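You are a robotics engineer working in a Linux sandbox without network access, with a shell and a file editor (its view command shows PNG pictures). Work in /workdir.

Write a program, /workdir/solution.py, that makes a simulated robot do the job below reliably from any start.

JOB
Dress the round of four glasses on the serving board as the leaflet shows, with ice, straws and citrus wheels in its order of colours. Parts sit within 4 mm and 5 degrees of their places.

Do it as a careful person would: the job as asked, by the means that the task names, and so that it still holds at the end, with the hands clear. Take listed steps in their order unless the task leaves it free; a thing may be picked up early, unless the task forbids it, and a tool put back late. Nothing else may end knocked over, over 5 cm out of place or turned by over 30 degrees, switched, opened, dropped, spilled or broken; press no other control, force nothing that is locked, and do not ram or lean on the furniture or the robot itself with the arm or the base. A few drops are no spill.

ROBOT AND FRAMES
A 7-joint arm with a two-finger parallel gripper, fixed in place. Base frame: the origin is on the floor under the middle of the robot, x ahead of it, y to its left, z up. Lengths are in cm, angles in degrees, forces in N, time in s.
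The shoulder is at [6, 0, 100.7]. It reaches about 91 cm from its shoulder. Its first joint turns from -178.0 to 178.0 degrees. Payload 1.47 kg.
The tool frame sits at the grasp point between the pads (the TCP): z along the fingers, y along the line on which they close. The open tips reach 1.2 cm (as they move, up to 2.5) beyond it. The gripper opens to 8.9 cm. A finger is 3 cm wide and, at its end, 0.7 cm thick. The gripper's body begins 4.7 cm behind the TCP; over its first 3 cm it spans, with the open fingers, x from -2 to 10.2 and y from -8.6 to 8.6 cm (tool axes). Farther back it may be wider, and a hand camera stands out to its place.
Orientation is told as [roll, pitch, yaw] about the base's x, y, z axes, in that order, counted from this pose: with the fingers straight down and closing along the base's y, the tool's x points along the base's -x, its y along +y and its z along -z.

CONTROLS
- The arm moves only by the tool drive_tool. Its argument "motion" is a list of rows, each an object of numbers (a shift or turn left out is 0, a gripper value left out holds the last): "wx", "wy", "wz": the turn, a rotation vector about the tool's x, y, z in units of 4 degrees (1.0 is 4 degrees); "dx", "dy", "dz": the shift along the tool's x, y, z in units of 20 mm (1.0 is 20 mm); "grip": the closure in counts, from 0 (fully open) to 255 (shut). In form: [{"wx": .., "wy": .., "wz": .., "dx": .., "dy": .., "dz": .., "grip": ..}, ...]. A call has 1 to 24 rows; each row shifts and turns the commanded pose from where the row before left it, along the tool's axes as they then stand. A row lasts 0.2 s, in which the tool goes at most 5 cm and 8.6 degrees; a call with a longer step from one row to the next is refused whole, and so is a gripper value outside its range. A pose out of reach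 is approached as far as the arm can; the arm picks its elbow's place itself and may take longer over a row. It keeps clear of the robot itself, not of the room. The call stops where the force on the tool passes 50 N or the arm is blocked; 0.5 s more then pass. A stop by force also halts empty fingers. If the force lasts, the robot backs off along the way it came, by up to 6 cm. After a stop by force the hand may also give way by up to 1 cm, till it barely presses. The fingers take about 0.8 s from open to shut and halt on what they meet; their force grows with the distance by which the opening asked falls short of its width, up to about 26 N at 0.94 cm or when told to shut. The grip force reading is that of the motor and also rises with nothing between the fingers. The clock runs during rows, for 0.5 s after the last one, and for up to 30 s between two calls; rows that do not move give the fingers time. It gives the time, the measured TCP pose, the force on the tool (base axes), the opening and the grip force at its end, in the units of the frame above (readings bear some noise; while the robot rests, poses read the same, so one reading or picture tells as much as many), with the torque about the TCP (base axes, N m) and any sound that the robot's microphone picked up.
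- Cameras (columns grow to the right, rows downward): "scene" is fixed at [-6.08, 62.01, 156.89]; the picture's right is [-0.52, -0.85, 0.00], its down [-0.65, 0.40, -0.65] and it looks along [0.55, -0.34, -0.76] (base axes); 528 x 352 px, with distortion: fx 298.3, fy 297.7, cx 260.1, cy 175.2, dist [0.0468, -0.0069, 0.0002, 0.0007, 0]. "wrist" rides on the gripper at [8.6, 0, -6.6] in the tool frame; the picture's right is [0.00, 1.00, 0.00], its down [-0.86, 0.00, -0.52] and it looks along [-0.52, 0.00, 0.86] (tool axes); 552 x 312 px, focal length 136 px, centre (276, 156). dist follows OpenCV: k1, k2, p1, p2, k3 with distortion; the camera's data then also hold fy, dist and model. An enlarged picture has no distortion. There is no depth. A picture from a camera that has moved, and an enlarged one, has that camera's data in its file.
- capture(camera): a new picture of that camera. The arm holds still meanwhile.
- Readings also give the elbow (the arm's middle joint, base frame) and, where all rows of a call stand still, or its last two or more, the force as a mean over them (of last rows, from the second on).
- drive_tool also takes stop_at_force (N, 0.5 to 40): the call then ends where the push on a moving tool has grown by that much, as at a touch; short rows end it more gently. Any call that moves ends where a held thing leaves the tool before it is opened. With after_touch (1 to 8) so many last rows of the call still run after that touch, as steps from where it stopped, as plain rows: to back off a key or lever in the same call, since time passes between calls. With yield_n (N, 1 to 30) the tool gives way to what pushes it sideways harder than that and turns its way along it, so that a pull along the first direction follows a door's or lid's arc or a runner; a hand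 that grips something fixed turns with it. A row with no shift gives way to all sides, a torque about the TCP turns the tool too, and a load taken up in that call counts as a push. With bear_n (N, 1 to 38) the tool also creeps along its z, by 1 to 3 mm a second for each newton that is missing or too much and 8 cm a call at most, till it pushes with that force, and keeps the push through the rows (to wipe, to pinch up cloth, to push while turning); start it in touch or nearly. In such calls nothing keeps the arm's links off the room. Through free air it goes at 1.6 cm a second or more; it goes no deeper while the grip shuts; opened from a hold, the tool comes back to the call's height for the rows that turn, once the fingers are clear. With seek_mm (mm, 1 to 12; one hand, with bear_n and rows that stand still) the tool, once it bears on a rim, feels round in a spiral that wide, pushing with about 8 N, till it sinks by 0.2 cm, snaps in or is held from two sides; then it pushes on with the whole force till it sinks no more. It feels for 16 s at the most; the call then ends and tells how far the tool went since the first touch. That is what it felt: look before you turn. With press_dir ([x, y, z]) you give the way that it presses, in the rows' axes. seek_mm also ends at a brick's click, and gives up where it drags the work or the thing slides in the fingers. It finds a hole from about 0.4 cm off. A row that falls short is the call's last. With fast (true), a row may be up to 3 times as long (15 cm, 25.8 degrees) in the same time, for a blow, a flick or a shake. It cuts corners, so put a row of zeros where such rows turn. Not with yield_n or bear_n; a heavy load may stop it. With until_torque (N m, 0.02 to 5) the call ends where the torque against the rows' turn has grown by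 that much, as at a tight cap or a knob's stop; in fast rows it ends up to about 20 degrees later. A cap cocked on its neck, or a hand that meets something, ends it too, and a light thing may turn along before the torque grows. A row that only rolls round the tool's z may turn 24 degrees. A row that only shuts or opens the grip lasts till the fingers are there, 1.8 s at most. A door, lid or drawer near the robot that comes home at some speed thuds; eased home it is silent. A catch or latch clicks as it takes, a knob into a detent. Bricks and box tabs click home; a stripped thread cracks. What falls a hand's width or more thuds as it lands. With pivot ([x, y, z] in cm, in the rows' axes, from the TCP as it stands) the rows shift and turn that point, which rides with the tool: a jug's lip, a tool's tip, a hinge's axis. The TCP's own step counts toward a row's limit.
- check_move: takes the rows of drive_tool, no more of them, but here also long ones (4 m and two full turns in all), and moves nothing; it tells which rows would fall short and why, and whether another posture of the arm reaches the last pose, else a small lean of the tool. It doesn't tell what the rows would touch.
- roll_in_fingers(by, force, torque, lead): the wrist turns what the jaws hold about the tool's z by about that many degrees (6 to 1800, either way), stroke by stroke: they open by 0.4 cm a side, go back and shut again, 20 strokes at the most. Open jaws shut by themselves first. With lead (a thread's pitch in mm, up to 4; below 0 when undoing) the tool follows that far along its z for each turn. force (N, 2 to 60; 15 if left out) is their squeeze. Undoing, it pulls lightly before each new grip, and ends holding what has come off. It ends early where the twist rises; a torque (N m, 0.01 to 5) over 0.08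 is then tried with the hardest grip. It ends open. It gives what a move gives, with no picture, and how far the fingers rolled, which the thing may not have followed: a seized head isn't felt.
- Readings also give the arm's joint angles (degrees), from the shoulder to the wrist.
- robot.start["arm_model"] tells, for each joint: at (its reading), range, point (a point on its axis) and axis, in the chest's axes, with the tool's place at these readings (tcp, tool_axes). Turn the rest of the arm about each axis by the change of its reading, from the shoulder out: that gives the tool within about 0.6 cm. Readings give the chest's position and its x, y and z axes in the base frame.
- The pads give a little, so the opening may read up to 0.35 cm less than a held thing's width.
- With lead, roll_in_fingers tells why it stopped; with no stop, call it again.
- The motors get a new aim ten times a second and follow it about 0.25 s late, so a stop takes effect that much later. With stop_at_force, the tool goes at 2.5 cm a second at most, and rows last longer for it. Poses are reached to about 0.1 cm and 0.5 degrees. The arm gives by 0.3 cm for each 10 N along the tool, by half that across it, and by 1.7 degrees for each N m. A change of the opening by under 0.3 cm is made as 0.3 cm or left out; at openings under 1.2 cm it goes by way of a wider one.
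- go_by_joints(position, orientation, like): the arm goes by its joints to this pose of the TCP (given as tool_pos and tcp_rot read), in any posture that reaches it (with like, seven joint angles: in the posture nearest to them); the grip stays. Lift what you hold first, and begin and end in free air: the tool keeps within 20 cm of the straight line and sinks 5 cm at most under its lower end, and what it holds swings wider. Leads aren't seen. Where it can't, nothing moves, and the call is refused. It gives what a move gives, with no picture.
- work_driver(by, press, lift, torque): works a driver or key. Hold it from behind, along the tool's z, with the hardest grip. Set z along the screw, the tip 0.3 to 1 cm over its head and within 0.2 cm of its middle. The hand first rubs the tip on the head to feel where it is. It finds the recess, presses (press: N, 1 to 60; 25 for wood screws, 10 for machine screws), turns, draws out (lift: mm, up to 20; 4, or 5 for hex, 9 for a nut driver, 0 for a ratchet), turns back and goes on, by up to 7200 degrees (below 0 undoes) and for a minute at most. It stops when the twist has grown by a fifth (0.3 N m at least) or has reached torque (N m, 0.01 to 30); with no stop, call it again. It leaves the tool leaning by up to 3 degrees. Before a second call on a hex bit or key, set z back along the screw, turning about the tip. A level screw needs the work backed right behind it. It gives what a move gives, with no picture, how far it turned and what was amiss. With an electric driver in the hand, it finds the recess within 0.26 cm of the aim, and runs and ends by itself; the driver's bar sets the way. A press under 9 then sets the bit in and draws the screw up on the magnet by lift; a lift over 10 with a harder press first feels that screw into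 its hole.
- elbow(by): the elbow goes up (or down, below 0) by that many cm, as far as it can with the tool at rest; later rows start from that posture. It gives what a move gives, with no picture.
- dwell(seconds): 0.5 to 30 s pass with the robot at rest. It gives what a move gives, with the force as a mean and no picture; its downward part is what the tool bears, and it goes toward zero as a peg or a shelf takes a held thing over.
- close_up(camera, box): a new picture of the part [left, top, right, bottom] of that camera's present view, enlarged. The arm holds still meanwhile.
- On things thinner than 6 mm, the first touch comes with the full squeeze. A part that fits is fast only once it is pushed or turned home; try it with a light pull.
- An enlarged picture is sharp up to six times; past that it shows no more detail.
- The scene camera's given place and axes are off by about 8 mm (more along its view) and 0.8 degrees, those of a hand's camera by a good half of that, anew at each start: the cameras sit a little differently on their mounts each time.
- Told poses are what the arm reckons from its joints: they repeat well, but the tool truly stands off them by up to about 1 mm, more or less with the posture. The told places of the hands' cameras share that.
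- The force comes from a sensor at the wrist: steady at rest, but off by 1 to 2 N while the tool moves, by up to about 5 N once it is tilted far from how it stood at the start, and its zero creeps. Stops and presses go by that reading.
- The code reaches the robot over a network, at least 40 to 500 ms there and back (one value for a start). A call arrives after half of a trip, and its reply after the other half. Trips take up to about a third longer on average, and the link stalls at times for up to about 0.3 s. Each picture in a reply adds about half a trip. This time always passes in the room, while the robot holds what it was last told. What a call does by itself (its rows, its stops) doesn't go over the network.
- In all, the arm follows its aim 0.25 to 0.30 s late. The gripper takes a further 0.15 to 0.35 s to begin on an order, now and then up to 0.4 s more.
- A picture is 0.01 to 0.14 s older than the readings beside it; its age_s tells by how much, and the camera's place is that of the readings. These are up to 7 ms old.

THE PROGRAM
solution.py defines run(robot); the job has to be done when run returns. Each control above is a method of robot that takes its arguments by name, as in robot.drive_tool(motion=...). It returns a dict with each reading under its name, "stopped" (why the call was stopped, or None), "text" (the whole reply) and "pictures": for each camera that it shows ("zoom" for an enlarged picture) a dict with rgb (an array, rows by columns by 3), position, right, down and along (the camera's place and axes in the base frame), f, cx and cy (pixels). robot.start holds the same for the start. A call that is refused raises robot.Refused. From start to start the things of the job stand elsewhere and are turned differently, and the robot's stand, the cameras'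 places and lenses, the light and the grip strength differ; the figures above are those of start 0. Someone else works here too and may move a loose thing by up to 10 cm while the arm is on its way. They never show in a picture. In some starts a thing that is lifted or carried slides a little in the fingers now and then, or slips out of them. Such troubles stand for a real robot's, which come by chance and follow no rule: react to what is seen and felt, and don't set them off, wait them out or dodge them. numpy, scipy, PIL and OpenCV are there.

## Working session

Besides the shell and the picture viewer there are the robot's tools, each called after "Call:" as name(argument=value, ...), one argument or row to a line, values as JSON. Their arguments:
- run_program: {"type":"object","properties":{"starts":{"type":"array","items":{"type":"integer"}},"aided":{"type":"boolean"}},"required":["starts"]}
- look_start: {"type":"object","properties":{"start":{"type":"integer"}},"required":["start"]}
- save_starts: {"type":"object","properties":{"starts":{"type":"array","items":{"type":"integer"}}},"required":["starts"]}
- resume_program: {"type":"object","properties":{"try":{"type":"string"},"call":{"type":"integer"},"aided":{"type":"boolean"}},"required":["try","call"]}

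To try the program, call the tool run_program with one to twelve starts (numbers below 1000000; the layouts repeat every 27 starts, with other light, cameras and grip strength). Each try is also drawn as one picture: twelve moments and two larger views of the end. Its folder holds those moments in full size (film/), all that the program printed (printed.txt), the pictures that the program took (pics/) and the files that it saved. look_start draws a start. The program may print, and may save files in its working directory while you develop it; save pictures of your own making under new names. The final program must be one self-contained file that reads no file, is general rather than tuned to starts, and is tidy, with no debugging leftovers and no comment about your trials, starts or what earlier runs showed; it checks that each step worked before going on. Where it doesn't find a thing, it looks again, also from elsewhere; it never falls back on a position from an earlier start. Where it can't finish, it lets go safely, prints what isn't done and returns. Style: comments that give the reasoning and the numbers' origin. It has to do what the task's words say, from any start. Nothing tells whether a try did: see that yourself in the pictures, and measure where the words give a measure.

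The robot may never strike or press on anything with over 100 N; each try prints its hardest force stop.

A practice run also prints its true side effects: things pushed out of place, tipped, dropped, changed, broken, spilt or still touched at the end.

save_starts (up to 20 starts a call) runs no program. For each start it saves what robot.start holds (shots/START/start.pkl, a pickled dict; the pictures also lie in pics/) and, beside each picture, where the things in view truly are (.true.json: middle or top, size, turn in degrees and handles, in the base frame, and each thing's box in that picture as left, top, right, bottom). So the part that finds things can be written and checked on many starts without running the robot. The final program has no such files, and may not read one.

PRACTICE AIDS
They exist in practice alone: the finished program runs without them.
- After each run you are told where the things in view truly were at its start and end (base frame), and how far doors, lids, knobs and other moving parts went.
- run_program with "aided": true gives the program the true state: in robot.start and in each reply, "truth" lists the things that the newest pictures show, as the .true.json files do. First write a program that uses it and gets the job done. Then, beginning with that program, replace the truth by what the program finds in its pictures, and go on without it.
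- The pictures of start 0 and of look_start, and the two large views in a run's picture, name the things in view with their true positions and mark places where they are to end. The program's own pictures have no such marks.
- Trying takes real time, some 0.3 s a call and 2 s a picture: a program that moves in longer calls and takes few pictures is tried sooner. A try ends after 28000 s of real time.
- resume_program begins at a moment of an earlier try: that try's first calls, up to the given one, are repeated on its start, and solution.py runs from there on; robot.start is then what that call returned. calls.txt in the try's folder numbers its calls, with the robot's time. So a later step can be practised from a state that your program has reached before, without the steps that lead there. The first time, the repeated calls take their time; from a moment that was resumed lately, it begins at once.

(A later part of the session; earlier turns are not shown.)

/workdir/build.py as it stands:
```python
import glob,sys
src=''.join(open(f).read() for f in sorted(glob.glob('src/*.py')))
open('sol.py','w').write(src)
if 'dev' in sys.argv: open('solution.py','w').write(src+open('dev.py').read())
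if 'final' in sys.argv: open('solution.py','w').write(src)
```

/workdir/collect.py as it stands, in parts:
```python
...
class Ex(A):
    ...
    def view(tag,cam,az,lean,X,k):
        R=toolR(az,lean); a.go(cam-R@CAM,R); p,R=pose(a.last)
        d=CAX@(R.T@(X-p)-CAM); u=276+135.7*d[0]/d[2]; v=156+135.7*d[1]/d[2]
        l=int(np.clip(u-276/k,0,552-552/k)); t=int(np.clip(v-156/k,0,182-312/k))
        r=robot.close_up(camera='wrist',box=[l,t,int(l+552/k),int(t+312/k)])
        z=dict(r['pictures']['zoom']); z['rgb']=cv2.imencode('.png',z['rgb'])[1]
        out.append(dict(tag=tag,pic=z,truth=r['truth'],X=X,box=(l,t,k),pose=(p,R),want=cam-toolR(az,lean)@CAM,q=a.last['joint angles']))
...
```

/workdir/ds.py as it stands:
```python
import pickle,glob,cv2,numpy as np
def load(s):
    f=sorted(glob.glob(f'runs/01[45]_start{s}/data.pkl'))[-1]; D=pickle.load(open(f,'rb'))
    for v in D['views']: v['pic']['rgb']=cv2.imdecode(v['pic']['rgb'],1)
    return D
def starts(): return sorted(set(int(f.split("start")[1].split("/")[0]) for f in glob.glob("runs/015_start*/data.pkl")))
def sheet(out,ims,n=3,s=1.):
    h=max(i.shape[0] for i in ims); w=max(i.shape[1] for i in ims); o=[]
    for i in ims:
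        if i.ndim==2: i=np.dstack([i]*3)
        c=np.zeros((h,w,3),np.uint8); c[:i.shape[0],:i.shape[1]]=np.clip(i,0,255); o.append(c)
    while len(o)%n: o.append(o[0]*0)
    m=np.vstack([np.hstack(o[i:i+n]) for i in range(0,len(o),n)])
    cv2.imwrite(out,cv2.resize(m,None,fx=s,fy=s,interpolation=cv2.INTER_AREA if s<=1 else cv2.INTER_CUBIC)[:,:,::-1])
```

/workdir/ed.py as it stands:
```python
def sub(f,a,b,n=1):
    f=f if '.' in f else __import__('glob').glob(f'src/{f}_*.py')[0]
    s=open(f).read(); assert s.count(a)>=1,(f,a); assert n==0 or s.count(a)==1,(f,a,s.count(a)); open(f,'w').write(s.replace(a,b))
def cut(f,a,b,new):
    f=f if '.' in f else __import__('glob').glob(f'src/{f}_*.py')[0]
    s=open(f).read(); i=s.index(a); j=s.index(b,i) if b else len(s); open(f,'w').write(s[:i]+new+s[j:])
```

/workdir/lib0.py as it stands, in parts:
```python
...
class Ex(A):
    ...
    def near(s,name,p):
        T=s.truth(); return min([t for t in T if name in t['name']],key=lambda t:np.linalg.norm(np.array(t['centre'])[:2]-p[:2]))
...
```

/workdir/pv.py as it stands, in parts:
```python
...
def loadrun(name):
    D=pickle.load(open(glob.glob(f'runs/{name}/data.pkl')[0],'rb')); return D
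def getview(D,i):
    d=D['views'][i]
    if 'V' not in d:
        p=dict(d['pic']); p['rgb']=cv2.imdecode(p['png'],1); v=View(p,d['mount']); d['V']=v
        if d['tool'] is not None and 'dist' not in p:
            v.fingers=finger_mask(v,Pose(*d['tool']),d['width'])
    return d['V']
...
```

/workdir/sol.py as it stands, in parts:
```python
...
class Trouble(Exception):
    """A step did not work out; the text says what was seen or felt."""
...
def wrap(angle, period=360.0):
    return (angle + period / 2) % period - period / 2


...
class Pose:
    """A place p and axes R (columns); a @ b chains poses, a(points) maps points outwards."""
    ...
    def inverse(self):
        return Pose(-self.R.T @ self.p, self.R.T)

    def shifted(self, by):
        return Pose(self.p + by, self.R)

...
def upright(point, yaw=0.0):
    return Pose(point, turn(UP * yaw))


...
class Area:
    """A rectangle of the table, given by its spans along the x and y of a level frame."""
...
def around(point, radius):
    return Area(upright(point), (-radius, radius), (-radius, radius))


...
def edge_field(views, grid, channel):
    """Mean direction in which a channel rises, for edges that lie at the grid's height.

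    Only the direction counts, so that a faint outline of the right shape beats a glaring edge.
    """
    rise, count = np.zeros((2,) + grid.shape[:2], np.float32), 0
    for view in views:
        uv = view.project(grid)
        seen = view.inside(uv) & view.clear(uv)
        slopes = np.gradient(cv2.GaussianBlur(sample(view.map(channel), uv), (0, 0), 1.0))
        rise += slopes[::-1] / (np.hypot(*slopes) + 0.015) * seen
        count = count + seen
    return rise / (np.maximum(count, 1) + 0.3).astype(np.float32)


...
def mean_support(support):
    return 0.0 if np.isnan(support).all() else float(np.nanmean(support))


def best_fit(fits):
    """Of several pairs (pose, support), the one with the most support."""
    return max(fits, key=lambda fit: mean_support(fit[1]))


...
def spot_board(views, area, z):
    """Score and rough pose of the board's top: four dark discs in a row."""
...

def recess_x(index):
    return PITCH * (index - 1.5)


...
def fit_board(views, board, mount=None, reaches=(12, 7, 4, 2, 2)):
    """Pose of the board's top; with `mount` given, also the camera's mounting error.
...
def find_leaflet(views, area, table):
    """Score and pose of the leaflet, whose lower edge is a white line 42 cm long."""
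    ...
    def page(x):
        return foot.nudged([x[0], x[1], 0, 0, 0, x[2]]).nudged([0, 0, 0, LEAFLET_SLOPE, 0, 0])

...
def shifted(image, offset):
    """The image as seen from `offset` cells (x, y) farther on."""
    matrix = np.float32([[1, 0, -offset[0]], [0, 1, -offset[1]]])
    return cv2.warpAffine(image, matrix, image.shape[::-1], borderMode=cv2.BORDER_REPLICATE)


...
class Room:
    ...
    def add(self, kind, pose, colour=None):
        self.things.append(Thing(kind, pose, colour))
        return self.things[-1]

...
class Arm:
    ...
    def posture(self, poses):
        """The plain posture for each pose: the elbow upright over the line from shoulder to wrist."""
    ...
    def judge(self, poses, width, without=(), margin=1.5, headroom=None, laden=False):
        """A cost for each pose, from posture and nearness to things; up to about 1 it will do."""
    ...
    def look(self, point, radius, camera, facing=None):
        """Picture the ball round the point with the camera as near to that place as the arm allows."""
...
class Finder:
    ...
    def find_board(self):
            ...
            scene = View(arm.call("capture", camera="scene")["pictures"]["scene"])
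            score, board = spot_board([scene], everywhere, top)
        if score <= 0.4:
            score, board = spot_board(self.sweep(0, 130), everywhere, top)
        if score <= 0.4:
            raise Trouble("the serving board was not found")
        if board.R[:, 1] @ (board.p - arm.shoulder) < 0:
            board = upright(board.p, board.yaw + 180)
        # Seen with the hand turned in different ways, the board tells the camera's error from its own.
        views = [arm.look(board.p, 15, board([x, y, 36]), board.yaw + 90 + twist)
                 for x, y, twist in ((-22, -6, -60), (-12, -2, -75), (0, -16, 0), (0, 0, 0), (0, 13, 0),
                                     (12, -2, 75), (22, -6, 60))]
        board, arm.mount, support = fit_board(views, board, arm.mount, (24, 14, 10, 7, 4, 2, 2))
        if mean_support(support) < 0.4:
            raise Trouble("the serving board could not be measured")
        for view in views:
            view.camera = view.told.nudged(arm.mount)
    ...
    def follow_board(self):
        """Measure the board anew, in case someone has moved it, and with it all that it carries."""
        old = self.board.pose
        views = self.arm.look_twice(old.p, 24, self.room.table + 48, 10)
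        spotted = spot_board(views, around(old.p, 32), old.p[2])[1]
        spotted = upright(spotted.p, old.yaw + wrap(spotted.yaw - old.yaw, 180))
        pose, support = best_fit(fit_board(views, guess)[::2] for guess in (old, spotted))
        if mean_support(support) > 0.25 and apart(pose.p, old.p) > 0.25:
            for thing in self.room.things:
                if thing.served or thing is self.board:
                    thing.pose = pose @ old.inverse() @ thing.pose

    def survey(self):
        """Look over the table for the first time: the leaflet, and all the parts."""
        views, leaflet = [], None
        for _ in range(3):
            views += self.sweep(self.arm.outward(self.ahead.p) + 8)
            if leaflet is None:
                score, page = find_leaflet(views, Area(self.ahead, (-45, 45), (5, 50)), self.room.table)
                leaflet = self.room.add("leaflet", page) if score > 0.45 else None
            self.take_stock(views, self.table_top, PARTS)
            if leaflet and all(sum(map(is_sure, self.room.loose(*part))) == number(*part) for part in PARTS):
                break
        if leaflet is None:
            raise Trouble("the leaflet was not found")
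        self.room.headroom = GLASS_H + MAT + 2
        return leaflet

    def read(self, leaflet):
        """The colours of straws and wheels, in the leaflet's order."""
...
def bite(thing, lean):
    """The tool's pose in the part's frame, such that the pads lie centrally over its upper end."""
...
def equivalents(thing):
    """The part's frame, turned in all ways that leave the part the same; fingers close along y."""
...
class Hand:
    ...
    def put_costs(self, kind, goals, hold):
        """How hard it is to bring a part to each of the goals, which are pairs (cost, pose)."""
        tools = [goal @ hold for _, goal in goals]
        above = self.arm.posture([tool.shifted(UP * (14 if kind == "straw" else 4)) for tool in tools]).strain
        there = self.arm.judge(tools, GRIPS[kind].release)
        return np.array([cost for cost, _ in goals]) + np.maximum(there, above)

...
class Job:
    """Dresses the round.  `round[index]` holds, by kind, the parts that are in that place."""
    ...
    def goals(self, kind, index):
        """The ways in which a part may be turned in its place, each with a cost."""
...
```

```bash
cd /workdir && ls runs/026_start13 && cat runs/026_start11/log.txt; grep -n -B12 -m1 "fell short" runs/026_start13/log.txt | cut -c1-220; for s in 3 9 12 16 13; do echo "--- $s"; grep "WRONG\|TROUBLE\|STOP\|REFUSED\|meets True\| ! " runs/026_start$s/log.txt | grep -v "fell short" | cut -c1-150; done
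```

```text
calls.txt
data.pkl
film
film.png
log.txt
pics
printed.txt
solution.py
[18 p7 23s]    fit board find_board [7, 8] sup 0.16 0.11 mv 1.75 0.62 -0.85 rot 0.0 0.0 -0.2 err -1.02 1.20 -0.85 tilt 0.0/0 yaw -0.2
[18 p7 23s] TROUBLE in find_board the serving board could not be measured
48-[123 p48 206s]    fit glass pick [49] sup 0.98 mv -0.04 0.05 0.01 rot 0.0 0.0 -0.0 err 0.03 0.07 -0.04 tilt 0.0/0
49-[127 p48 216s]  picked w 5.48 F 28.1
50-[130 p48 222s]  carried polar 36 59 92 -81 20
51-[131 p49 222s]    fit glass regard [50] sup 1.00 mv 0.05 0.08 -0.06 rot -0.2 0.4 -0.0 err 0.03 0.12 -0.15 tilt 0.4/1
52-[132 p50 222s]    fit board board_stands [51] sup 0.56 mv 0.10 -0.05 -0.00 rot 0.0 0.0 0.4 err 0.07 0.02 -0.13 tilt 0.0/0 yaw 0.1
53-[135 p50 228s]  lower rest -0.05 F 0.0 -0.2 -1.8 T 0.04 0.01 0.01
54-[141 p52 237s]    fit glass glass_is_right [52, 53] sup 1.00 1.00 mv -0.03 0.07 0.08 rot -0.1 -0.1 -0.0 err 0.08 0.09 -0.05 tilt 0.1/0
55-[141 p52 237s]  RIGHT glass 2 0.01 -0.00 0.03 yaw -44.7 tilt 0.0
56-[141 p52 237s] == glass 3
57-[145 p54 243s]    fit glass measure [54, 55] sup 0.98 1.00 mv -0.24 -0.41 -0.05 rot -7.9 8.0 0.0 err 0.10 0.04 -0.10 tilt 11.2/11
58-[145 p54 243s]  choose glass polar 71 86 85 2 40 cost 1.48
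59-[146 p54 245s] REFUSED go_by_joints it found no way there; nothing moved 69 74 0 23 12 44 -10
60:[162 p54 261s] TROUBLE in pick the arm fell short of its goal
--- 3
[172 p55 298s]  WRONG ice 0 0.02 0.16 -0.03 yaw 6.5 tilt 0.0
[210 p64 362s]  WRONG ice 1 -0.27 -0.18 0.10 yaw 27.1 tilt 0.0
[371 p101 638s]  WRONG straw 2 0.39 -0.55 -0.04 yaw -43.4 tilt 1.5
[525 p140 896s]  WRONG straw 2 -0.18 -0.35 -0.04 yaw 0.0 tilt 0.1
[533 p144 908s]  WRONG straw 2 -0.18 -0.37 -0.01 yaw 0.0 tilt 0.3
--- 9
[196 p55 285s]  WRONG ice 0 -0.03 0.59 0.07 yaw 10.9 tilt 0.0
[234 p64 340s]  WRONG ice 1 0.20 0.24 0.03 yaw -20.8 tilt 0.0
[245 p66 359s]  WRONG ice 1 -0.21 0.10 0.01 yaw -10.4 tilt 0.0
[256 p68 377s]  WRONG ice 1 -0.27 0.19 0.12 yaw -8.2 tilt 0.0
[294 p77 433s]  WRONG ice 2 -0.13 0.12 0.01 yaw 34.4 tilt 0.0
[305 p79 456s]  WRONG ice 2 -0.00 -0.16 0.06 yaw 7.9 tilt 0.0
[343 p88 511s]  WRONG ice 3 0.30 -0.03 0.09 yaw 17.9 tilt 0.0
--- 12
[172 p55 287s]  WRONG ice 0 -0.12 0.19 0.05 yaw -6.4 tilt 0.0
[210 p64 349s]  WRONG ice 1 0.11 0.42 0.06 yaw -2.0 tilt 0.0
[248 p73 409s]  WRONG ice 2 0.20 -0.08 -0.08 yaw -35.7 tilt 0.0
[259 p75 431s]  WRONG ice 2 0.16 0.28 0.04 yaw -16.2 tilt 0.0
[297 p84 494s]  WRONG ice 3 0.16 -0.03 -0.00 yaw -5.1 tilt 0.0
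[308 p86 513s]  WRONG ice 3 -0.00 0.08 -0.01 yaw -2.6 tilt 0.0
[351 p95 579s]  WRONG straw 0 0.02 -0.30 -0.05 yaw 0.0 tilt 0.2
[431 p107 714s]  WRONG straw 1 0.38 -0.98 -0.06 yaw 10.0 tilt 8.9
[487 p119 807s]  WRONG straw 2 0.00 -0.28 -0.03 yaw 0.0 tilt 0.1
[645 p154 1054s]  WRONG straw 0 -2.24 -0.44 -0.19 yaw 9.7 tilt 7.7
[661 p162 1073s]  WRONG straw 0 -2.25 -0.43 -0.23 yaw 9.7 tilt 7.7
--- 16
[170 p55 270s]  WRONG ice 0 0.08 -0.22 0.03 yaw -5.3 tilt 0.0
[235 p71 370s]  WRONG ice 2 -0.23 0.10 0.08 yaw -26.9 tilt 0.0
[246 p73 391s]  WRONG ice 2 0.06 -0.08 0.13 yaw -7.2 tilt 0.0
[257 p75 408s]  WRONG ice 2 -0.03 -0.13 0.13 yaw -2.5 tilt 0.0
[297 p84 470s]  WRONG ice 3 0.18 0.08 0.11 yaw 18.3 tilt 0.0
[308 p86 490s]  WRONG ice 3 -0.01 0.01 0.11 yaw 3.4 tilt 0.0
--- 13
[146 p54 245s] REFUSED go_by_joints it found no way there; nothing moved 69 74 0 23 12 44 -10
[168 p56 270s] REFUSED go_by_joints it found no way there; nothing moved 69 74 0 23 12 44 -10
[191 p58 294s] REFUSED go_by_joints it found no way there; nothing moved 69 74 0 23 12 44 -10
[212 p60 317s] REFUSED go_by_joints it found no way there; nothing moved 69 74 0 23 12 44 -10
[234 p62 342s] REFUSED go_by_joints it found no way there; nothing moved 69 74 0 23 12 44 -10
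[255 p64 364s] REFUSED go_by_joints it found no way there; nothing moved 69 74 0 23 12 44 -10
[275 p66 386s] REFUSED go_by_joints it found no way there; nothing moved 69 74 0 23 12 44 -10
[296 p68 409s] REFUSED go_by_joints it found no way there; nothing moved 69 74 0 23 12 44 -10
[318 p70 437s] REFUSED go_by_joints it found no way there; nothing moved 69 74 0 23 12 43 -10
[339 p72 460s] REFUSED go_by_joints it found no way there; nothing moved 69 74 0 23 12 44 -10
[383 p79 521s]  WRONG ice 0 0.13 0.19 0.05 yaw 0.4 tilt 0.0
[421 p88 578s]  WRONG ice 1 -0.21 0.20 0.02 yaw -5.6 tilt 0.0
[491 p104 688s]  WRONG straw 0 -0.13 -0.42 -0.05 yaw -0.0 tilt 0.7
[560 p116 793s]  WRONG straw 1 0.07 -0.36 0.04 yaw 0.0 tilt 0.3
[587 p121 839s]  WRONG straw 1 0.00 -0.53 0.06 yaw 0.0 tilt 0.1
```

```bash
cd /workdir && python pv.py 026_start11 0 2 3 4 5 6 7 8
```

```text
(no output)
```

View /workdir/v/a.png

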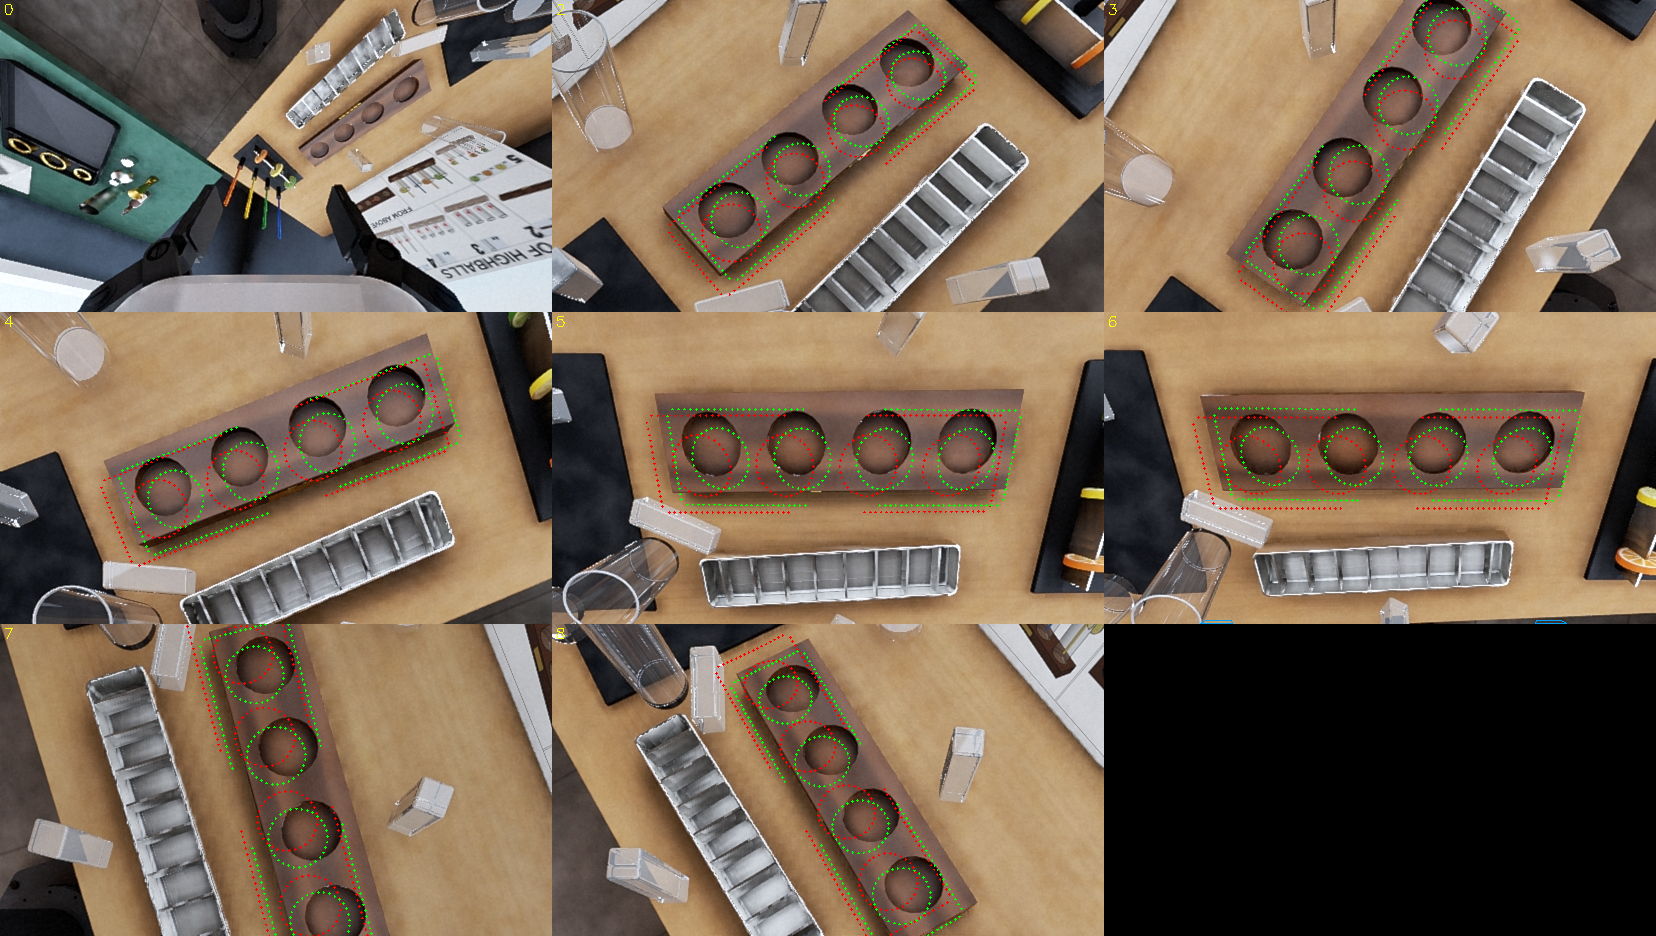

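```bash
cd /workdir && awk '/== straw 0/,/== wheel 0/' runs/026_start13/log.txt | grep -v "measure\|choose" | cut -c1-170 | head -75
```

```text
[459 p97 639s] == straw 0
[466 p100 648s]    fit straw pick [101] sup 1.00 mv -0.11 0.02 0.00 rot -0.0 -0.0 -0.0 err 0.01 0.08 -0.25 tilt 0.1/0
[472 p100 659s]  picked w 0.68 F 3.1
[475 p100 663s]  carried polar 52 61 111 -8 15
[476 p101 663s]    fit straw regard [102] sup 0.95 mv 0.00 0.06 -0.00 rot 0.0 -0.3 0.0 err 0.01 0.09 -0.28 tilt 0.2/0
[477 p102 663s]    fit glass find_rim [103] sup 0.88 mv 0.02 -0.00 -0.00 rot 0.0 0.0 0.0 err 0.09 0.04 -0.04 tilt 0.0/0
[478 p102 666s]   meets False 0.2 -0.4 0.5 sq 2.7
[479 p102 668s]   meets False 0.2 -0.2 0.5 sq 2.8
[480 p102 670s]   meets False 0.2 -0.2 0.4 sq 3.1
[481 p102 672s]   meets False 0.3 -0.3 0.4 sq 3.0
[484 p102 680s]  lower rest -0.18 F 0.1 -0.3 0.3 T 0.04 0.03 0.03
[491 p104 688s]    fit glass find_rim [104, 105] sup 0.95 0.93 mv 0.02 0.03 -0.01 rot -0.0 0.0 -0.0 err 0.14 0.03 -0.04 tilt 0.0/0
[491 p104 688s]    fit straw straw_is_right [104, 105] sup 0.94 0.90 mv -0.13 -0.42 -0.05 rot 0.7 -0.1 0.0 err 0.01 0.07 -0.17 tilt 0.7/0
[491 p104 688s]  WRONG straw 0 -0.13 -0.42 -0.05 yaw -0.0 tilt 0.7
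[494 p105 691s]    fit straw pick [106] sup 0.94 mv 0.06 -0.02 -0.00 rot 0.2 0.0 -0.0 err 0.08 0.08 -0.17 tilt 0.6/0
[510 p105 718s]  picked w 0.64 F 2.7
[512 p105 720s]  carried polar 52 61 111 -8 15
[513 p106 720s]    fit straw regard [107] sup 0.98 mv -0.00 0.04 -0.00 rot 0.1 -0.1 -0.0 err 0.03 0.04 -0.14 tilt 0.1/1
[514 p107 720s]    fit glass find_rim [108] sup 0.88 mv 0.00 -0.04 -0.00 rot 0.0 0.0 0.0 err 0.11 0.02 -0.04 tilt 0.0/0
[515 p107 723s]   meets False 0.1 0.0 0.3 sq 2.4
[516 p107 725s]   meets False 0.3 0.0 0.4 sq 2.6
[517 p107 727s]   meets False 0.3 0.0 0.3 sq 1.9
[518 p107 728s]   meets False 0.2 -0.3 0.2 sq 2.7
[521 p107 736s]  lower rest -0.11 F 0.2 0.0 0.3 T 0.02 0.04 0.02
[528 p109 744s]    fit glass find_rim [109, 110] sup 0.91 0.95 mv -0.03 0.03 -0.00 rot -0.0 -0.0 -0.0 err 0.12 0.04 -0.05 tilt 0.0/0
[528 p109 744s]    fit straw straw_is_right [109, 110] sup 0.92 0.98 mv 0.11 0.02 -0.05 rot -0.4 0.1 -0.0 err 0.04 0.10 -0.17 tilt 0.4/1
[528 p109 744s]  RIGHT straw 0 0.11 0.02 -0.06 yaw -44.7 tilt 0.4
[528 p109 744s] == straw 1
[535 p112 754s]    fit straw pick [113] sup 1.00 mv -0.00 0.04 0.00 rot 0.1 -0.0 -0.0 err 0.10 0.03 -0.00 tilt 0.1/0
[541 p112 765s]  picked w 0.68 F 2.4
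[544 p112 770s]  carried polar 44 60 111 1 15
[545 p113 770s]    fit straw regard [114] sup 0.95 mv 0.00 0.07 -0.00 rot -0.1 0.1 0.0 err 0.04 0.08 0.07 tilt 0.2/0
[546 p114 770s]    fit glass find_rim [115] sup 0.85 mv 0.02 -0.03 -0.00 rot 0.0 0.0 0.0 err 0.07 0.04 -0.04 tilt 0.0/0
[547 p114 772s]   meets False 0.3 0.0 0.2 sq 2.4
[548 p114 774s]   meets False 0.3 -0.1 0.4 sq 1.9
[549 p114 776s]   meets False 0.2 -0.2 0.4 sq 2.5
[550 p114 778s]   meets False 0.4 -0.1 0.4 sq 2.2
[553 p114 785s]  lower rest 0.05 F 0.2 -0.1 0.8 T 0.00 0.05 0.03
[560 p116 793s]    fit glass find_rim [116, 117] sup 0.95 0.95 mv 0.03 0.02 -0.02 rot -0.0 -0.0 -0.0 err 0.11 0.04 -0.06 tilt 0.0/0
[560 p116 793s]    fit straw straw_is_right [116, 117] sup 0.96 1.00 mv 0.07 -0.36 0.04 rot 0.2 0.2 -0.0 err 0.11 0.07 -0.08 tilt 0.3/0
[560 p116 793s]  WRONG straw 1 0.07 -0.36 0.04 yaw 0.0 tilt 0.3
[563 p117 798s]    fit straw pick [118] sup 0.90 mv 0.06 0.02 -0.00 rot -0.1 0.0 0.0 err 0.17 0.07 -0.08 tilt 0.2/0
[569 p117 811s]  picked w 0.64 F 2.3
[571 p117 813s]  carried polar 44 60 111 1 15
[572 p118 813s]    fit straw regard [119] sup 0.89 mv 0.00 0.07 0.00 rot 0.1 0.4 0.0 err -0.17 0.04 -0.69 tilt 0.3/1
[573 p119 813s]    fit glass find_rim [120] sup 0.88 mv -0.04 -0.03 0.00 rot -0.0 0.0 0.0 err 0.06 0.04 -0.06 tilt 0.0/0
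[574 p119 816s]   meets False 0.2 -0.2 0.7 sq 1.1
[575 p119 818s]   meets False 0.4 -0.2 0.7 sq 1.7
[576 p119 819s]   meets False 0.2 -0.3 0.4 sq 1.8
[577 p119 821s]   meets False 0.2 0.0 0.2 sq 1.7
[580 p119 830s]  lower rest -0.65 F 0.2 -0.2 0.8 T 0.02 0.05 0.04
[587 p121 839s]    fit glass find_rim [121, 122] sup 0.93 0.94 mv 0.02 0.06 0.01 rot -0.0 -0.0 -0.0 err 0.11 0.07 -0.04 tilt 0.0/0
[587 p121 839s]    fit straw straw_is_right [121, 122] sup 0.98 0.92 mv 0.00 -0.53 0.06 rot 0.1 0.1 -0.0 err 0.13 0.07 -0.06 tilt 0.1/0
[587 p121 839s]  WRONG straw 1 0.00 -0.53 0.06 yaw 0.0 tilt 0.1
[590 p122 842s]    fit straw pick [123] sup 0.98 mv 0.04 0.04 -0.00 rot -0.1 0.0 -0.0 err 0.17 0.09 -0.06 tilt 0.2/0
[596 p122 855s]  picked w 0.64 F 1.7
[598 p122 857s]  carried polar 44 60 111 0 15
[599 p123 857s]    fit straw regard [124] sup 0.93 mv 0.00 0.07 -0.00 rot -0.2 0.1 -0.0 err 0.12 0.07 -0.01 tilt 0.3/1
[600 p124 857s]    fit glass find_rim [125] sup 0.88 mv -0.01 -0.04 -0.00 rot 0.0 0.0 0.0 err 0.08 0.05 -0.05 tilt 0.0/0
[601 p124 860s]   meets False 0.5 -0.3 0.5 sq 1.0
[602 p124 862s]   meets False 0.2 -0.4 0.6 sq 1.4
[603 p124 863s]   meets False 0.1 -0.3 0.5 sq 1.7
[604 p124 865s]   meets False 0.5 -0.2 0.6 sq 1.0
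[607 p124 873s]  lower rest -0.15 F 0.4 -0.2 0.4 T 0.03 0.06 0.03
[610 p124 877s] LIKE 54 -6 0 124 -7 37 15 got 48 -6 7 124 -6 37 14
[614 p126 882s]    fit glass find_rim [126, 127] sup 0.93 0.95 mv 0.03 0.03 -0.00 rot 0.0 0.0 0.0 err 0.11 0.05 -0.05 tilt 0.0/0
[614 p126 882s]    fit straw straw_is_right [126, 127] sup 0.94 0.92 mv 0.02 0.06 0.07 rot -0.2 -0.1 -0.0 err 0.11 0.01 -0.05 tilt 0.2/0
[614 p126 882s]  RIGHT straw 1 0.02 0.06 0.07 yaw 0.0 tilt 0.2
[614 p126 882s] == straw 2
[616 p127 885s] LIKE 6 -0 0 116 5 40 -11 got 16 -0 -10 116 5 40 -11
[621 p129 891s]    fit straw pick [130] sup 1.00 mv -0.10 0.02 0.00 rot 0.0 -0.0 0.0 err -0.01 0.05 -0.21 tilt 0.1/0
[627 p129 902s]  picked w 0.68 F 1.7
[630 p129 908s]  carried polar 36 61 111 8 15
[631 p130 908s]    fit straw regard [131] sup 1.00 mv 0.00 0.06 -0.00 rot 0.1 -0.2 0.0 err -0.03 0.08 -0.20 tilt 0.1/0
[632 p131 908s]    fit glass find_rim [132] sup 0.88 mv 0.01 -0.04 -0.00 rot 0.0 0.0 0.0 err 0.07 0.05 -0.05 tilt 0.0/0
```

```bash
cd /workdir && for s in 3 9 12 16 13; do echo "--- $s"; grep "RIGHT straw\|WRONG straw\|RIGHT wheel\|WRONG wheel" runs/026_start$s/log.txt | awk '{printf "%s%s%s(%s %s t%s) ", substr($4,1,1),substr($5,1,1),$6,$7,$8,($5=="wheel"?$11:$13)}'; echo; done
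```

```text
--- 3
Rs0(0.13 0.10 t0.7) Rs1(0.03 -0.00 t0.2) Ws2(0.39 -0.55 t1.5) Rs2(0.18 0.10 t1.7) Rs3(0.13 -0.17 t1.0) Rw0(-0.07 -0.07 t-1.4) Rw1(-0.04 0.03 t0.5) Rw3(-0.08 -0.02 t-0.9) Rs0(0.10 -0.11 t0.3) Rw0(-0.06 -0.06 t-1.4) Rs1(-0.03 0.02 t0.1) Rw1(-0.04 0.02 t0.5) Ws2(-0.18 -0.35 t0.1) Rs3(-0.07 0.00 t0.2) Rw3(-0.07 -0.01 t-0.9) Ws2(-0.18 -0.37 t0.3) Rs2(0.05 0.01 t0.3) Rs0(0.04 -0.13 t0.1) Rw0(-0.08 -0.05 t-1.3) Rs1(-0.00 0.01 t0.2) Rw1(-0.04 0.03 t0.7) Rs2(0.04 0.03 t0.2) Rs3(0.05 -0.17 t0.2) Rw3(-0.07 -0.00 t-0.9) 
--- 9
Rs0(0.10 -0.09 t0.2) Rs1(-0.08 -0.24 t0.4) Rs2(0.16 -0.22 t0.5) Rs3(0.12 -0.28 t0.5) Rw0(0.01 -0.07 t-0.0) Rw1(0.02 -0.11 t-0.7) Rw3(-0.07 -0.08 t0.2) Rs0(0.07 -0.12 t0.3) Rw0(0.00 -0.07 t-0.1) Rs1(-0.08 -0.25 t0.5) Rw1(0.02 -0.10 t-0.5) Rs2(0.01 -0.18 t0.4) Rs3(0.13 -0.26 t0.4) Rw3(-0.07 -0.08 t0.2) 
--- 12
Ws0(0.02 -0.30 t0.2) Rs0(-0.18 0.31 t2.6) Ws1(0.38 -0.98 t8.9) Rs1(-0.10 0.09 t0.3) Ws2(0.00 -0.28 t0.1) Rs2(-0.01 -0.18 t0.1) Rs3(0.05 -0.01 t0.5) Rw0(-0.06 0.01 t1.2) Rw1(-0.14 -0.03 t0.3) Rw3(-0.12 0.02 t2.2) Ws0(-2.24 -0.44 t7.7) Rw0(-0.06 0.02 t1.2) Rs1(-0.09 0.08 t0.2) Rw1(-0.13 -0.03 t0.1) Rs2(-0.03 -0.17 t0.1) Rs3(0.23 0.05 t0.7) Rw3(-0.11 0.03 t2.1) Ws0(-2.25 -0.43 t7.7) Rs0(-0.22 -0.02 t0.4) Rs0(-0.24 -0.00 t0.2) Rw0(-0.07 -0.00 t1.6) Rs1(-0.10 0.07 t0.1) Rw1(-0.14 -0.03 t0.5) Rs2(-0.01 -0.19 t0.2) Rs3(-0.02 0.02 t0.6) Rw3(-0.10 0.05 t2.0) 
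--- 16
Rs0(-0.06 0.21 t1.1) Rs1(-0.10 -0.17 t0.2) Rs2(-0.14 -0.09 t0.2) Rs3(-0.17 -0.23 t0.6) Rw0(-0.05 0.02 t-0.1) Rw1(-0.05 0.02 t-0.4) Rw3(-0.05 -0.06 t-0.4) Rs0(-0.14 -0.11 t0.2) Rw0(-0.05 0.04 t-0.1) Rs1(-0.11 -0.16 t0.3) Rw1(-0.04 0.02 t-0.6) Rs2(-0.15 -0.08 t0.2) Rs3(-0.03 -0.30 t0.6) Rw3(-0.04 -0.05 t-0.4) 
--- 13
Ws0(-0.13 -0.42 t0.7) Rs0(0.11 0.02 t0.4) Ws1(0.07 -0.36 t0.3) Ws1(0.00 -0.53 t0.1) Rs1(0.02 0.06 t0.2) Rs2(0.07 -0.04 t0.1) Rw0(-0.04 -0.12 t0.1) Rw1(-0.09 -0.07 t-0.5) Rs0(0.05 -0.14 t0.1) Rw0(-0.04 -0.13 t0.1) Rs1(0.09 -0.02 t0.1) Rw1(-0.09 -0.06 t-0.6) Rs2(0.08 -0.06 t0.1) 
```

```bash
cd /workdir && cat > m2.py <<'E'
from pv import *
import sys
for r in sys.argv[1:]:
    D=loadrun(r); b=[t for t in D['start']['truth'] if 'board' in t['name']][0]
    B=upright(b['centre'],b['yaw']); 
    log=open(f'runs/{r}/log.txt').read(); yaw=float([l for l in log.split('\n') if '] board ' in l][0].split()[7]); B=upright(b['centre'],yaw)
    hist={i:[] for i in range(4)}
    for v in D['views']:
        T=v['truth']; G=[B.inverse()(t['centre']) for t in T if 'glass' in t['name']]; I=[B.inverse()(t['centre']) for t in T if 'ice b' in t['name']]
        for t in T:
            if 'straw' in t['name'] and abs(t['centre'][2]-85.9)<.3:
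                p=B.inverse()(t['centre']); i=int(np.clip(round(p[0]/8.5+1.5),0,3))
                g=[q for q in G if abs(q[0]-recess_x(i))<1 and abs(q[1])<1]; ic=[q for q in I if abs(q[0]-recess_x(i))<1 and abs(q[1])<1]
                if not g: continue
                e=(round(p[0]-g[0][0],1),round(p[1]-g[0][1],1),t['tilt'],round(ic[0][1]-g[0][1],1) if ic else None)
                if not hist[i] or hist[i][-1][1][:3]!=e[:3]: hist[i].append((v['n'],e))
    print(r)
    for i in range(4): print('  ',i,' '.join('%d:(%.1f %.1f t%d i%s)'%(n,*e) for n,e in hist[i]))
E
python m2.py 026_start3 026_start9 026_start12 026_start13 026_start16
```

```text
026_start3
   0 305:(0.2 1.9 t1 i-0.1) 335:(0.1 1.8 t0 i-0.1) 460:(0.2 1.8 t0 i-0.1) 486:(0.1 1.8 t0 i-0.1) 511:(0.0 1.9 t0 i0.0)
   1 335:(0.0 2.1 t0 i0.0)
   2 369:(0.3 1.6 t1 i-0.1) 398:(-0.1 1.8 t2 i-0.1) 432:(-0.2 1.7 t0 i-0.1) 556:(0.0 2.1 t0 i-0.1)
   3 432:(0.1 1.8 t0 i-0.0) 511:(0.0 1.9 t1 i-0.1) 543:(0.1 1.8 t0 i-0.1)
026_start9
   0 388:(0.0 1.8 t0 i-0.1)
   1 420:(-0.1 1.7 t0 i-0.1)
   2 452:(0.0 1.7 t0 i-0.1) 484:(-0.0 1.8 t0 i-0.1)
   3 484:(0.2 1.7 t0 i0.0)
026_start12
   0 349:(0.0 1.6 t0 i-0.2) 381:(-0.0 1.9 t3 i-0.3) 429:(-1.0 1.6 t8 i-0.3) 683:(-0.2 2.0 t0 i-0.2)
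   1 429:(0.1 1.5 t3 i-0.2) 453:(-0.1 2.0 t0 i-0.2)
   2 485:(0.0 1.7 t0 i0.0) 509:(-0.0 1.8 t0 i0.0)
   3 559:(0.1 2.0 t0 i-0.1) 639:(0.1 2.0 t1 i-0.1) 670:(-0.0 2.0 t0 i-0.1)
026_start13
   0 489:(-0.1 1.8 t0 i-0.1) 526:(0.1 2.0 t1 i-0.1) 558:(0.1 1.8 t0 i-0.1)
   1 558:(0.1 1.6 t0 i-0.1) 585:(-0.0 1.4 t0 i-0.3) 612:(-0.0 2.0 t0 i-0.3) 644:(0.1 1.9 t0 i-0.3)
   2 644:(0.1 1.9 t0 i-0.1)
   3 
026_start16
   0 347:(-0.1 2.1 t1 i-0.1) 381:(-0.1 1.9 t0 i-0.1)
   1 381:(-0.1 1.8 t0 i0.1)
   2 413:(-0.1 1.9 t0 i-0.1)
   3 447:(-0.1 1.7 t0 i-0.1) 475:(-0.0 1.8 t0 i-0.1)
```

```bash
cd /workdir && for s in runs/02[1-4]*; do [ -f $s/log.txt ] && { grep "RIGHT straw\|WRONG straw" $s/log.txt | awk '!seen[$6]++ || $4=="WRONG" {printf "%s%s(%s %s t%s) ", substr($4,1,1),$6,$7,$8,$13}'; echo; }; done; grep -h "lower rest" runs/026*/log.txt | awk '{print $6}' | tr '\n' ' ' | cut -c1-900; python - <<'E'
from pv import *
D=loadrun('026_start13')
for l in D['log']:
    if 549<=l['n']<=557 or 576<=l['n']<=584: print(l['n'],l['name'],len(l['args'].get('motion',[])),l['tool_pos'],l['tcp_rot'],l['contact_force'],l['grip_width'],l['grasp_force'],(l.get('stopped') or '')[:30])
E
```

```text
R0(-0.06 -0.23 t0.3) R1(-0.09 -0.01 t0.4) R2(0.04 -0.09 t0.1) R3(0.03 -0.05 t0.3) W0(2.35 -0.51 t8.3) W0(2.34 -0.52 t8.3) W1(1.96 -0.47 t6.4) 
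W1(-0.20 -0.33 t0.5) R2(-0.06 -0.01 t0.2) R3(0.03 -0.07 t0.1) W3(2.48 -0.53 t9.3) W3(2.48 -0.50 t9.5) 
R0(-0.02 0.14 t0.2) R1(0.03 0.19 t0.5) R2(0.09 0.07 t0.3) R3(0.11 -0.12 t0.3) 
R0(-0.02 0.03 t0.5) R2(0.06 -0.08 t0.1) R3(-0.06 -0.20 t0.4) 
W0(-2.54 -0.99 t8.2) W0(0.21 -0.86 t2.1) W0(0.20 -1.06 t3.1) R1(-0.05 -0.16 t0.1) R2(0.31 -0.25 t1.3) R3(-0.16 -0.07 t0.5) 
R0(-0.24 0.00 t1.3) W1(-2.47 -1.00 t7.7) W1(-0.18 -0.54 t1.9) W1(0.21 -0.83 t2.4) R2(0.15 -0.00 t0.2) R3(-0.01 -0.08 t0.8) 
0.09 0.12 0.05 0.08 -0.01 0.06 -0.05 -0.01 -0.11 -0.07 -0.37 -0.07 -0.03 -0.04 0.03 -0.01 0.05 -0.01 -0.20 0.04 -0.05 -0.05 -0.02 -0.03 0.01 -0.18 -0.11 0.05 -0.65 -0.15 -0.18 0.01 0.04 0.10 0.11 0.06 0.09 0.01 -0.03 -0.07 -0.03 -0.19 -0.04 -0.09 0.10 -0.02 0.07 0.08 -0.02 0.04 0.12 -0.01 -0.01 -0.11 0.08 -0.08 -0.22 0.07 -0.39 -0.10 0.04 0.14 -0.03 0.01 -0.04 0.20 0.16 1.15 1.23 1.14 1.16 1.18 1.24 1.24 1.17 0.40 0.19 -0.06 -0.00 0.11 -0.02 -0.07 -0.23 -0.12 -0.01 0.03 0.04 0.07 
549 drive_tool 4 [49.32, 41.99, 105.08] [-0.1, 15.1, -135.4] [0.2, -0.2, 0.4] 0.68 2.5 
550 drive_tool 5 [49.31, 42.05, 103.21] [-0.1, 15.1, -135.4] [0.4, -0.1, 0.4] 0.68 2.2 
551 drive_tool 1 [49.11, 41.9, 101.27] [-0.4, 15.6, -135.0] [0.4, -0.1, 0.6] 0.68 2.5 
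552 drive_tool 18 [49.12, 41.9, 95.74] [-0.1, 15.1, -134.9] [0.3, 0.0, 0.5] 0.68 1.9 
553 drive_tool 12 [49.16, 41.97, 95.44] [-0.1, 15.0, -135.4] [0.2, -0.1, 0.8] 0.64 2.4 stopped in row 7: the force on
554 drive_tool 1 [49.07, 42.0, 95.56] [-0.1, 15.1, -135.3] [0.3, -0.1, 0.2] 0.64 2.0 
555 drive_tool 1 [49.1, 41.98, 95.56] [-0.1, 15.1, -135.3] [0.3, -0.1, 0.3] 1.44 0.0 
556 drive_tool 6 [49.09, 41.93, 100.73] [-0.1, 15.1, -135.4] [0.2, -0.1, 0.0] 1.44 0.0 
557 go_by_joints 0 [35.78, 37.22, 101.88] [0.1, 25.0, -135.9] [0.7, 0.4, 0.7] 1.44 0.0 
576 drive_tool 4 [49.28, 42.05, 105.88] [0.1, 15.7, -135.1] [0.2, -0.3, 0.4] 0.64 1.8 
577 drive_tool 5 [49.2, 41.94, 103.87] [-0.7, 15.7, -135.3] [0.2, 0.0, 0.2] 0.64 1.7 
578 drive_tool 1 [49.12, 41.9, 101.89] [0.0, 15.5, -135.1] [0.3, -0.1, 0.3] 0.64 1.5 
579 drive_tool 18 [49.08, 41.9, 96.64] [-0.2, 15.8, -135.2] [0.4, -0.4, 0.6] 0.64 2.1 
580 drive_tool 14 [49.07, 41.94, 95.46] [-0.2, 15.8, -135.2] [0.2, -0.2, 0.8] 0.64 1.4 stopped in row 14: the force o
581 drive_tool 1 [49.12, 41.93, 95.56] [-0.2, 15.8, -135.2] [0.3, -0.2, 0.4] 0.64 1.5 
582 drive_tool 1 [49.12, 41.93, 95.56] [-0.2, 15.8, -135.2] [0.5, -0.1, 0.5] 1.32 0.2 
583 drive_tool 6 [49.13, 41.93, 100.7] [-0.2, 15.9, -135.2] [0.3, -0.3, 0.3] 1.32 0.1 
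584 go_by_joints 0 [48.04, 29.48, 101.84] [-0.3, 25.0, -136.1] [0.5, -0.2, 0.5] 1.36 0.1 
```

```bash
cd /workdir && python - <<'E'
from ed import *
cut('h','''        # Seen with the hand turned in different ways''','''        for view in views:
            view.camera''','''        for _ in range(3):
            # Seen with the hand turned in different ways, the board tells the camera's error from its own.
            views = [arm.look(board.p, 15, board([x, y, 36]), board.yaw + 90 + twist)
                     for x, y, twist in ((-22, -6, -60), (-12, -2, -75), (0, -16, 0), (0, 0, 0), (0, 13, 0),
                                         (12, -2, 75), (22, -6, 60))]
            board = respot_board(views, board)
            board, mount, support = fit_board(views, board, arm.mount, (20, 14, 10, 7, 4, 2, 2))
            if mean_support(support) > 0.4 and np.nanmin(support) > 0.2:
                break
        else:
            raise Trouble("the serving board could not be measured")
        arm.mount = mount
''')
sub('h','''        spotted = spot_board(views, around(old.p, 32), old.p[2])[1]
        spotted = upright(spotted.p, old.yaw + wrap(spotted.yaw - old.yaw, 180))
        pose, support = best_fit(fit_board(views, guess)[::2] for guess in (old, spotted))
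''','''        pose, support = best_fit(fit_board(views, guess)[::2] for guess in (old, respot_board(views, old)))
''')
sub('b','''def recess_x(index):''','''def respot_board(views, near):
    """Rough pose of a board that is near this pose, and about the same way round."""
    board = spot_board(views, around(near.p, 32), near.p[2])[1]
    return upright(board.p, near.yaw + wrap(board.yaw - near.yaw, 180))


def recess_x(index):''')
E
python build.py; cat > off.py <<'E'
from pv import *
class Fake:
    class Refused(Exception): pass
def offjob(D,n=None):
    r=Fake(); r.start=dict(D['start']); p=dict(D['views'][0]['pic']); p['rgb']=cv2.imdecode(p['png'],1); r.start['pictures']={'wrist':p}
    return Job(r)
E
cat > t20.py <<'E'
from off import *
D=loadrun('026_start11'); V=[getview(D,i) for i in range(2,9)]
c=[c for c in D['cases'] if c['kind']=='board'][0]; b=respot_board(V,Pose(*c['pose'])); b,m,s=fit_board(V,b,np.zeros(6),(20,14,10,7,4,2,2)); print(b.p,b.yaw,m.round(2),s.round(2))
for f in sorted(glob.glob('runs/02[46]*/data.pkl')):
    D=pickle.load(open(f,'rb')); print([np.round(c['sup'],2) for c in D['cases'] if c['kind']=='board'][0],end=' ')
D=loadrun('026_start13'); job=offjob(D); arm,hand,room=job.arm,job.hand,job.room
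c=[c for c in D['cases'] if c['kind']=='glass' and c['views']==[54,55]][-1]
g=room.add('glass',Pose(*c['out'])); job.finder.board=room.add('board',upright([50.9,37.6,76.2],-45))
room.add('ice',upright([24.8,65.6,83.4],163))
V=[getview(D,i) for i in range(9,22)]; s,page=find_leaflet(V,Area(job.board,(-45,45),(5,50)),74); room.add('leaflet',page); print(s,page.p)
print(g.pose.p,g.pose.axis)
for lean in range(30,85,5):
    hold=bite(g,lean); tools=[f@hold for f in equivalents(g)]
    a=arm.judge(tools,8,[g]); b=arm.judge([t.shifted(g.pose.axis*7.8) for t in tools],8,[g]); i=np.argmin(np.maximum(a,b))
    print(lean,a[i].round(2),b[i].round(2),np.linalg.norm(arm.posture([tools[i].shifted(g.pose.axis*7.8)]).wrist-arm.shoulder).round(1),hand.put_costs('glass',job.goals('glass',3),hold).min().round(2))
E
python t20.py
```

```text
[43.97122606 45.21422678 76.14156079] -47.668558822461534 [ 0.23  0.18  0.07  0.44 -0.12  0.1 ] [0.94 0.73 0.89 0.73 0.97 0.81 0.97]
[0.86 0.75 0.88 0.77 0.96 0.75 0.95] [0.95 0.76 0.9  0.76 0.96 0.76 0.9 ] [0.71 0.72 0.83 0.75 0.95 0.75 0.75] [0.75 0.73 0.85 0.74 0.98 0.75 0.97] [0.94 0.8  0.91 0.85 0.99 0.85 0.98] [0.89 0.73 0.91 0.74 1.   0.8  0.92] [0.4  0.12 0.33 0.27 0.63 0.16 0.11] [0.84 0.71 0.89 0.76 0.96 0.77 0.94] [0.86 0.76 0.87 0.72 0.94 0.8  0.98] [0.89 0.74 0.87 0.75 0.92 0.76 0.91] [0.94 0.75 0.9  0.72 0.96 0.8  0.9 ] [0.98 0.77 0.91 0.81 0.85 0.72 0.97] 0.809614806723881 [56.97935746 62.96714994 74.4       ]
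[35.0900961  82.0242632  87.61803249] [0.13860835 0.13633607 0.98091804]
30 6.93 9.94 73.2 0.0
35 4.89 7.32 71.2 0.0
40 3.33 5.22 69.3 0.0
45 2.18 3.6 67.5 0.0
50 1.48 2.4 66.0 0.0
55 1.69 1.67 64.8 0.0
60 1.34 1.58 64.7 0.01
65 1.34 1.49 64.5 0.03
70 1.58 1.39 63.9 0.07
75 2.07 1.61 63.6 0.12
80 2.19 2.32 65.5 0.22
```

```bash
cd /workdir && cat >> t20.py <<'E'
print(D['start']['arm_model']['range'])
for lean in range(50,80,5):
    hold=bite(g,lean); tools=[f@hold for f in equivalents(g)]
    a=arm.judge(tools,8,[g]); P=arm.posture(tools)
    for i in np.argsort(a)[:2]:
        print(lean,a[i].round(2),P.strain[i].round(2),np.linalg.norm(P.wrist[i]-arm.shoulder).round(1),P.angles[i].round(0))
for l in D['log']:
    if 146<=l['n']<=163: print(l['n'],l['name'],l.get('tool_pos'),l.get('joint angles'))
E
python t20.py | tail -32
```

```text
80 2.19 2.32 65.5 0.22
[[-175.0, 175.0], [-116.0, 118.0], [-175.0, 175.0], [-3.0, 181.0], [-175.0, 175.0], [-95.0, 178.0], [-175.0, 175.0]]
50 1.48 1.48 64.3 [ 70.  72.   0.  38.  15.  30. -13.]
50 1.52 1.52 64.5 [ 71.  74.   0.  36. -10.  32.  19.]
55 1.43 1.43 64.3 [ 67.  73.   0.  38.  42.  33. -48.]
55 1.69 1.69 63.4 [ 71.  69.   0.  48. -17.  20.  26.]
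60 1.34 1.34 63.7 [ 68.  70.   0.  45.  55.  26. -60.]
60 1.37 1.37 64.1 [ 74.  72.   0.  41. -45.  30.  61.]
65 1.34 1.34 63.6 [ 73.  70.   0.  46. -59.  26.  74.]
65 1.6 1.6 63.3 [ 69.  69.   0.  48.  70.  23. -74.]
70 1.58 1.58 63.4 [ 73.  69.   0.  48. -73.  25.  87.]
70 1.9 1.9 64.6 [ 63.  77.   0.  35.  76.  42. -85.]
75 2.02 2.02 65.1 [ 79.  84.   0.  23. -70.  47.  87.]
75 2.07 2.07 63.2 [ 73.  69.   0.  49. -87.  25. 101.]
146 drive_tool [26.59, 73.42, 96.48] [71.2, 38.8, 2.0, 75.0, 14.6, 35.2, -27.7]
147 drive_tool [26.6, 73.42, 96.62] [71.2, 38.8, 2.0, 74.9, 14.6, 35.4, -27.7]
148 drive_tool [27.34, 74.47, 96.58] [71.0, 41.4, 1.8, 71.0, 14.6, 36.1, -26.7]
149 drive_tool [28.03, 75.33, 96.34] [71.1, 43.8, 1.4, 67.7, 14.6, 36.3, -25.2]
150 drive_tool [28.87, 76.15, 96.22] [70.8, 46.1, 1.3, 64.5, 14.8, 36.4, -24.3]
151 drive_tool [29.54, 77.03, 96.03] [70.7, 49.3, 0.9, 59.3, 14.5, 38.2, -22.9]
152 drive_tool [30.27, 77.66, 95.93] [70.8, 51.4, 0.4, 56.2, 14.3, 38.4, -21.6]
153 drive_tool [30.92, 78.28, 95.54] [70.5, 53.7, 0.3, 53.2, 14.7, 38.5, -20.4]
154 drive_tool [31.54, 78.96, 95.35] [70.5, 56.4, -0.1, 49.3, 14.4, 39.0, -19.2]
155 drive_tool [32.22, 79.39, 94.97] [70.2, 59.4, -0.3, 44.6, 14.3, 40.6, -17.9]
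156 drive_tool [32.78, 79.83, 94.88] [70.0, 61.2, -0.5, 41.9, 14.5, 40.5, -16.5]
157 drive_tool [33.36, 80.27, 94.55] [69.9, 63.9, -0.9, 38.1, 14.2, 40.7, -15.4]
158 drive_tool [33.84, 80.55, 93.91] [69.7, 67.2, -1.1, 33.2, 14.0, 42.3, -13.9]
159 drive_tool [34.42, 80.73, 93.74] [69.3, 69.2, -1.1, 30.2, 14.1, 42.6, -12.8]
160 drive_tool [34.84, 80.97, 93.4] [69.2, 71.8, -1.5, 26.4, 13.8, 43.0, -11.2]
161 drive_tool [35.26, 81.02, 93.0] [69.0, 72.3, -1.5, 26.5, 14.0, 41.9, -10.5]
162 drive_tool [35.27, 81.02, 93.05] [69.0, 72.2, -1.5, 26.5, 14.0, 41.9, -10.5]
163 drive_tool [35.17, 80.86, 95.06] [68.9, 71.2, -1.5, 25.2, 13.6, 44.1, -9.9]
```

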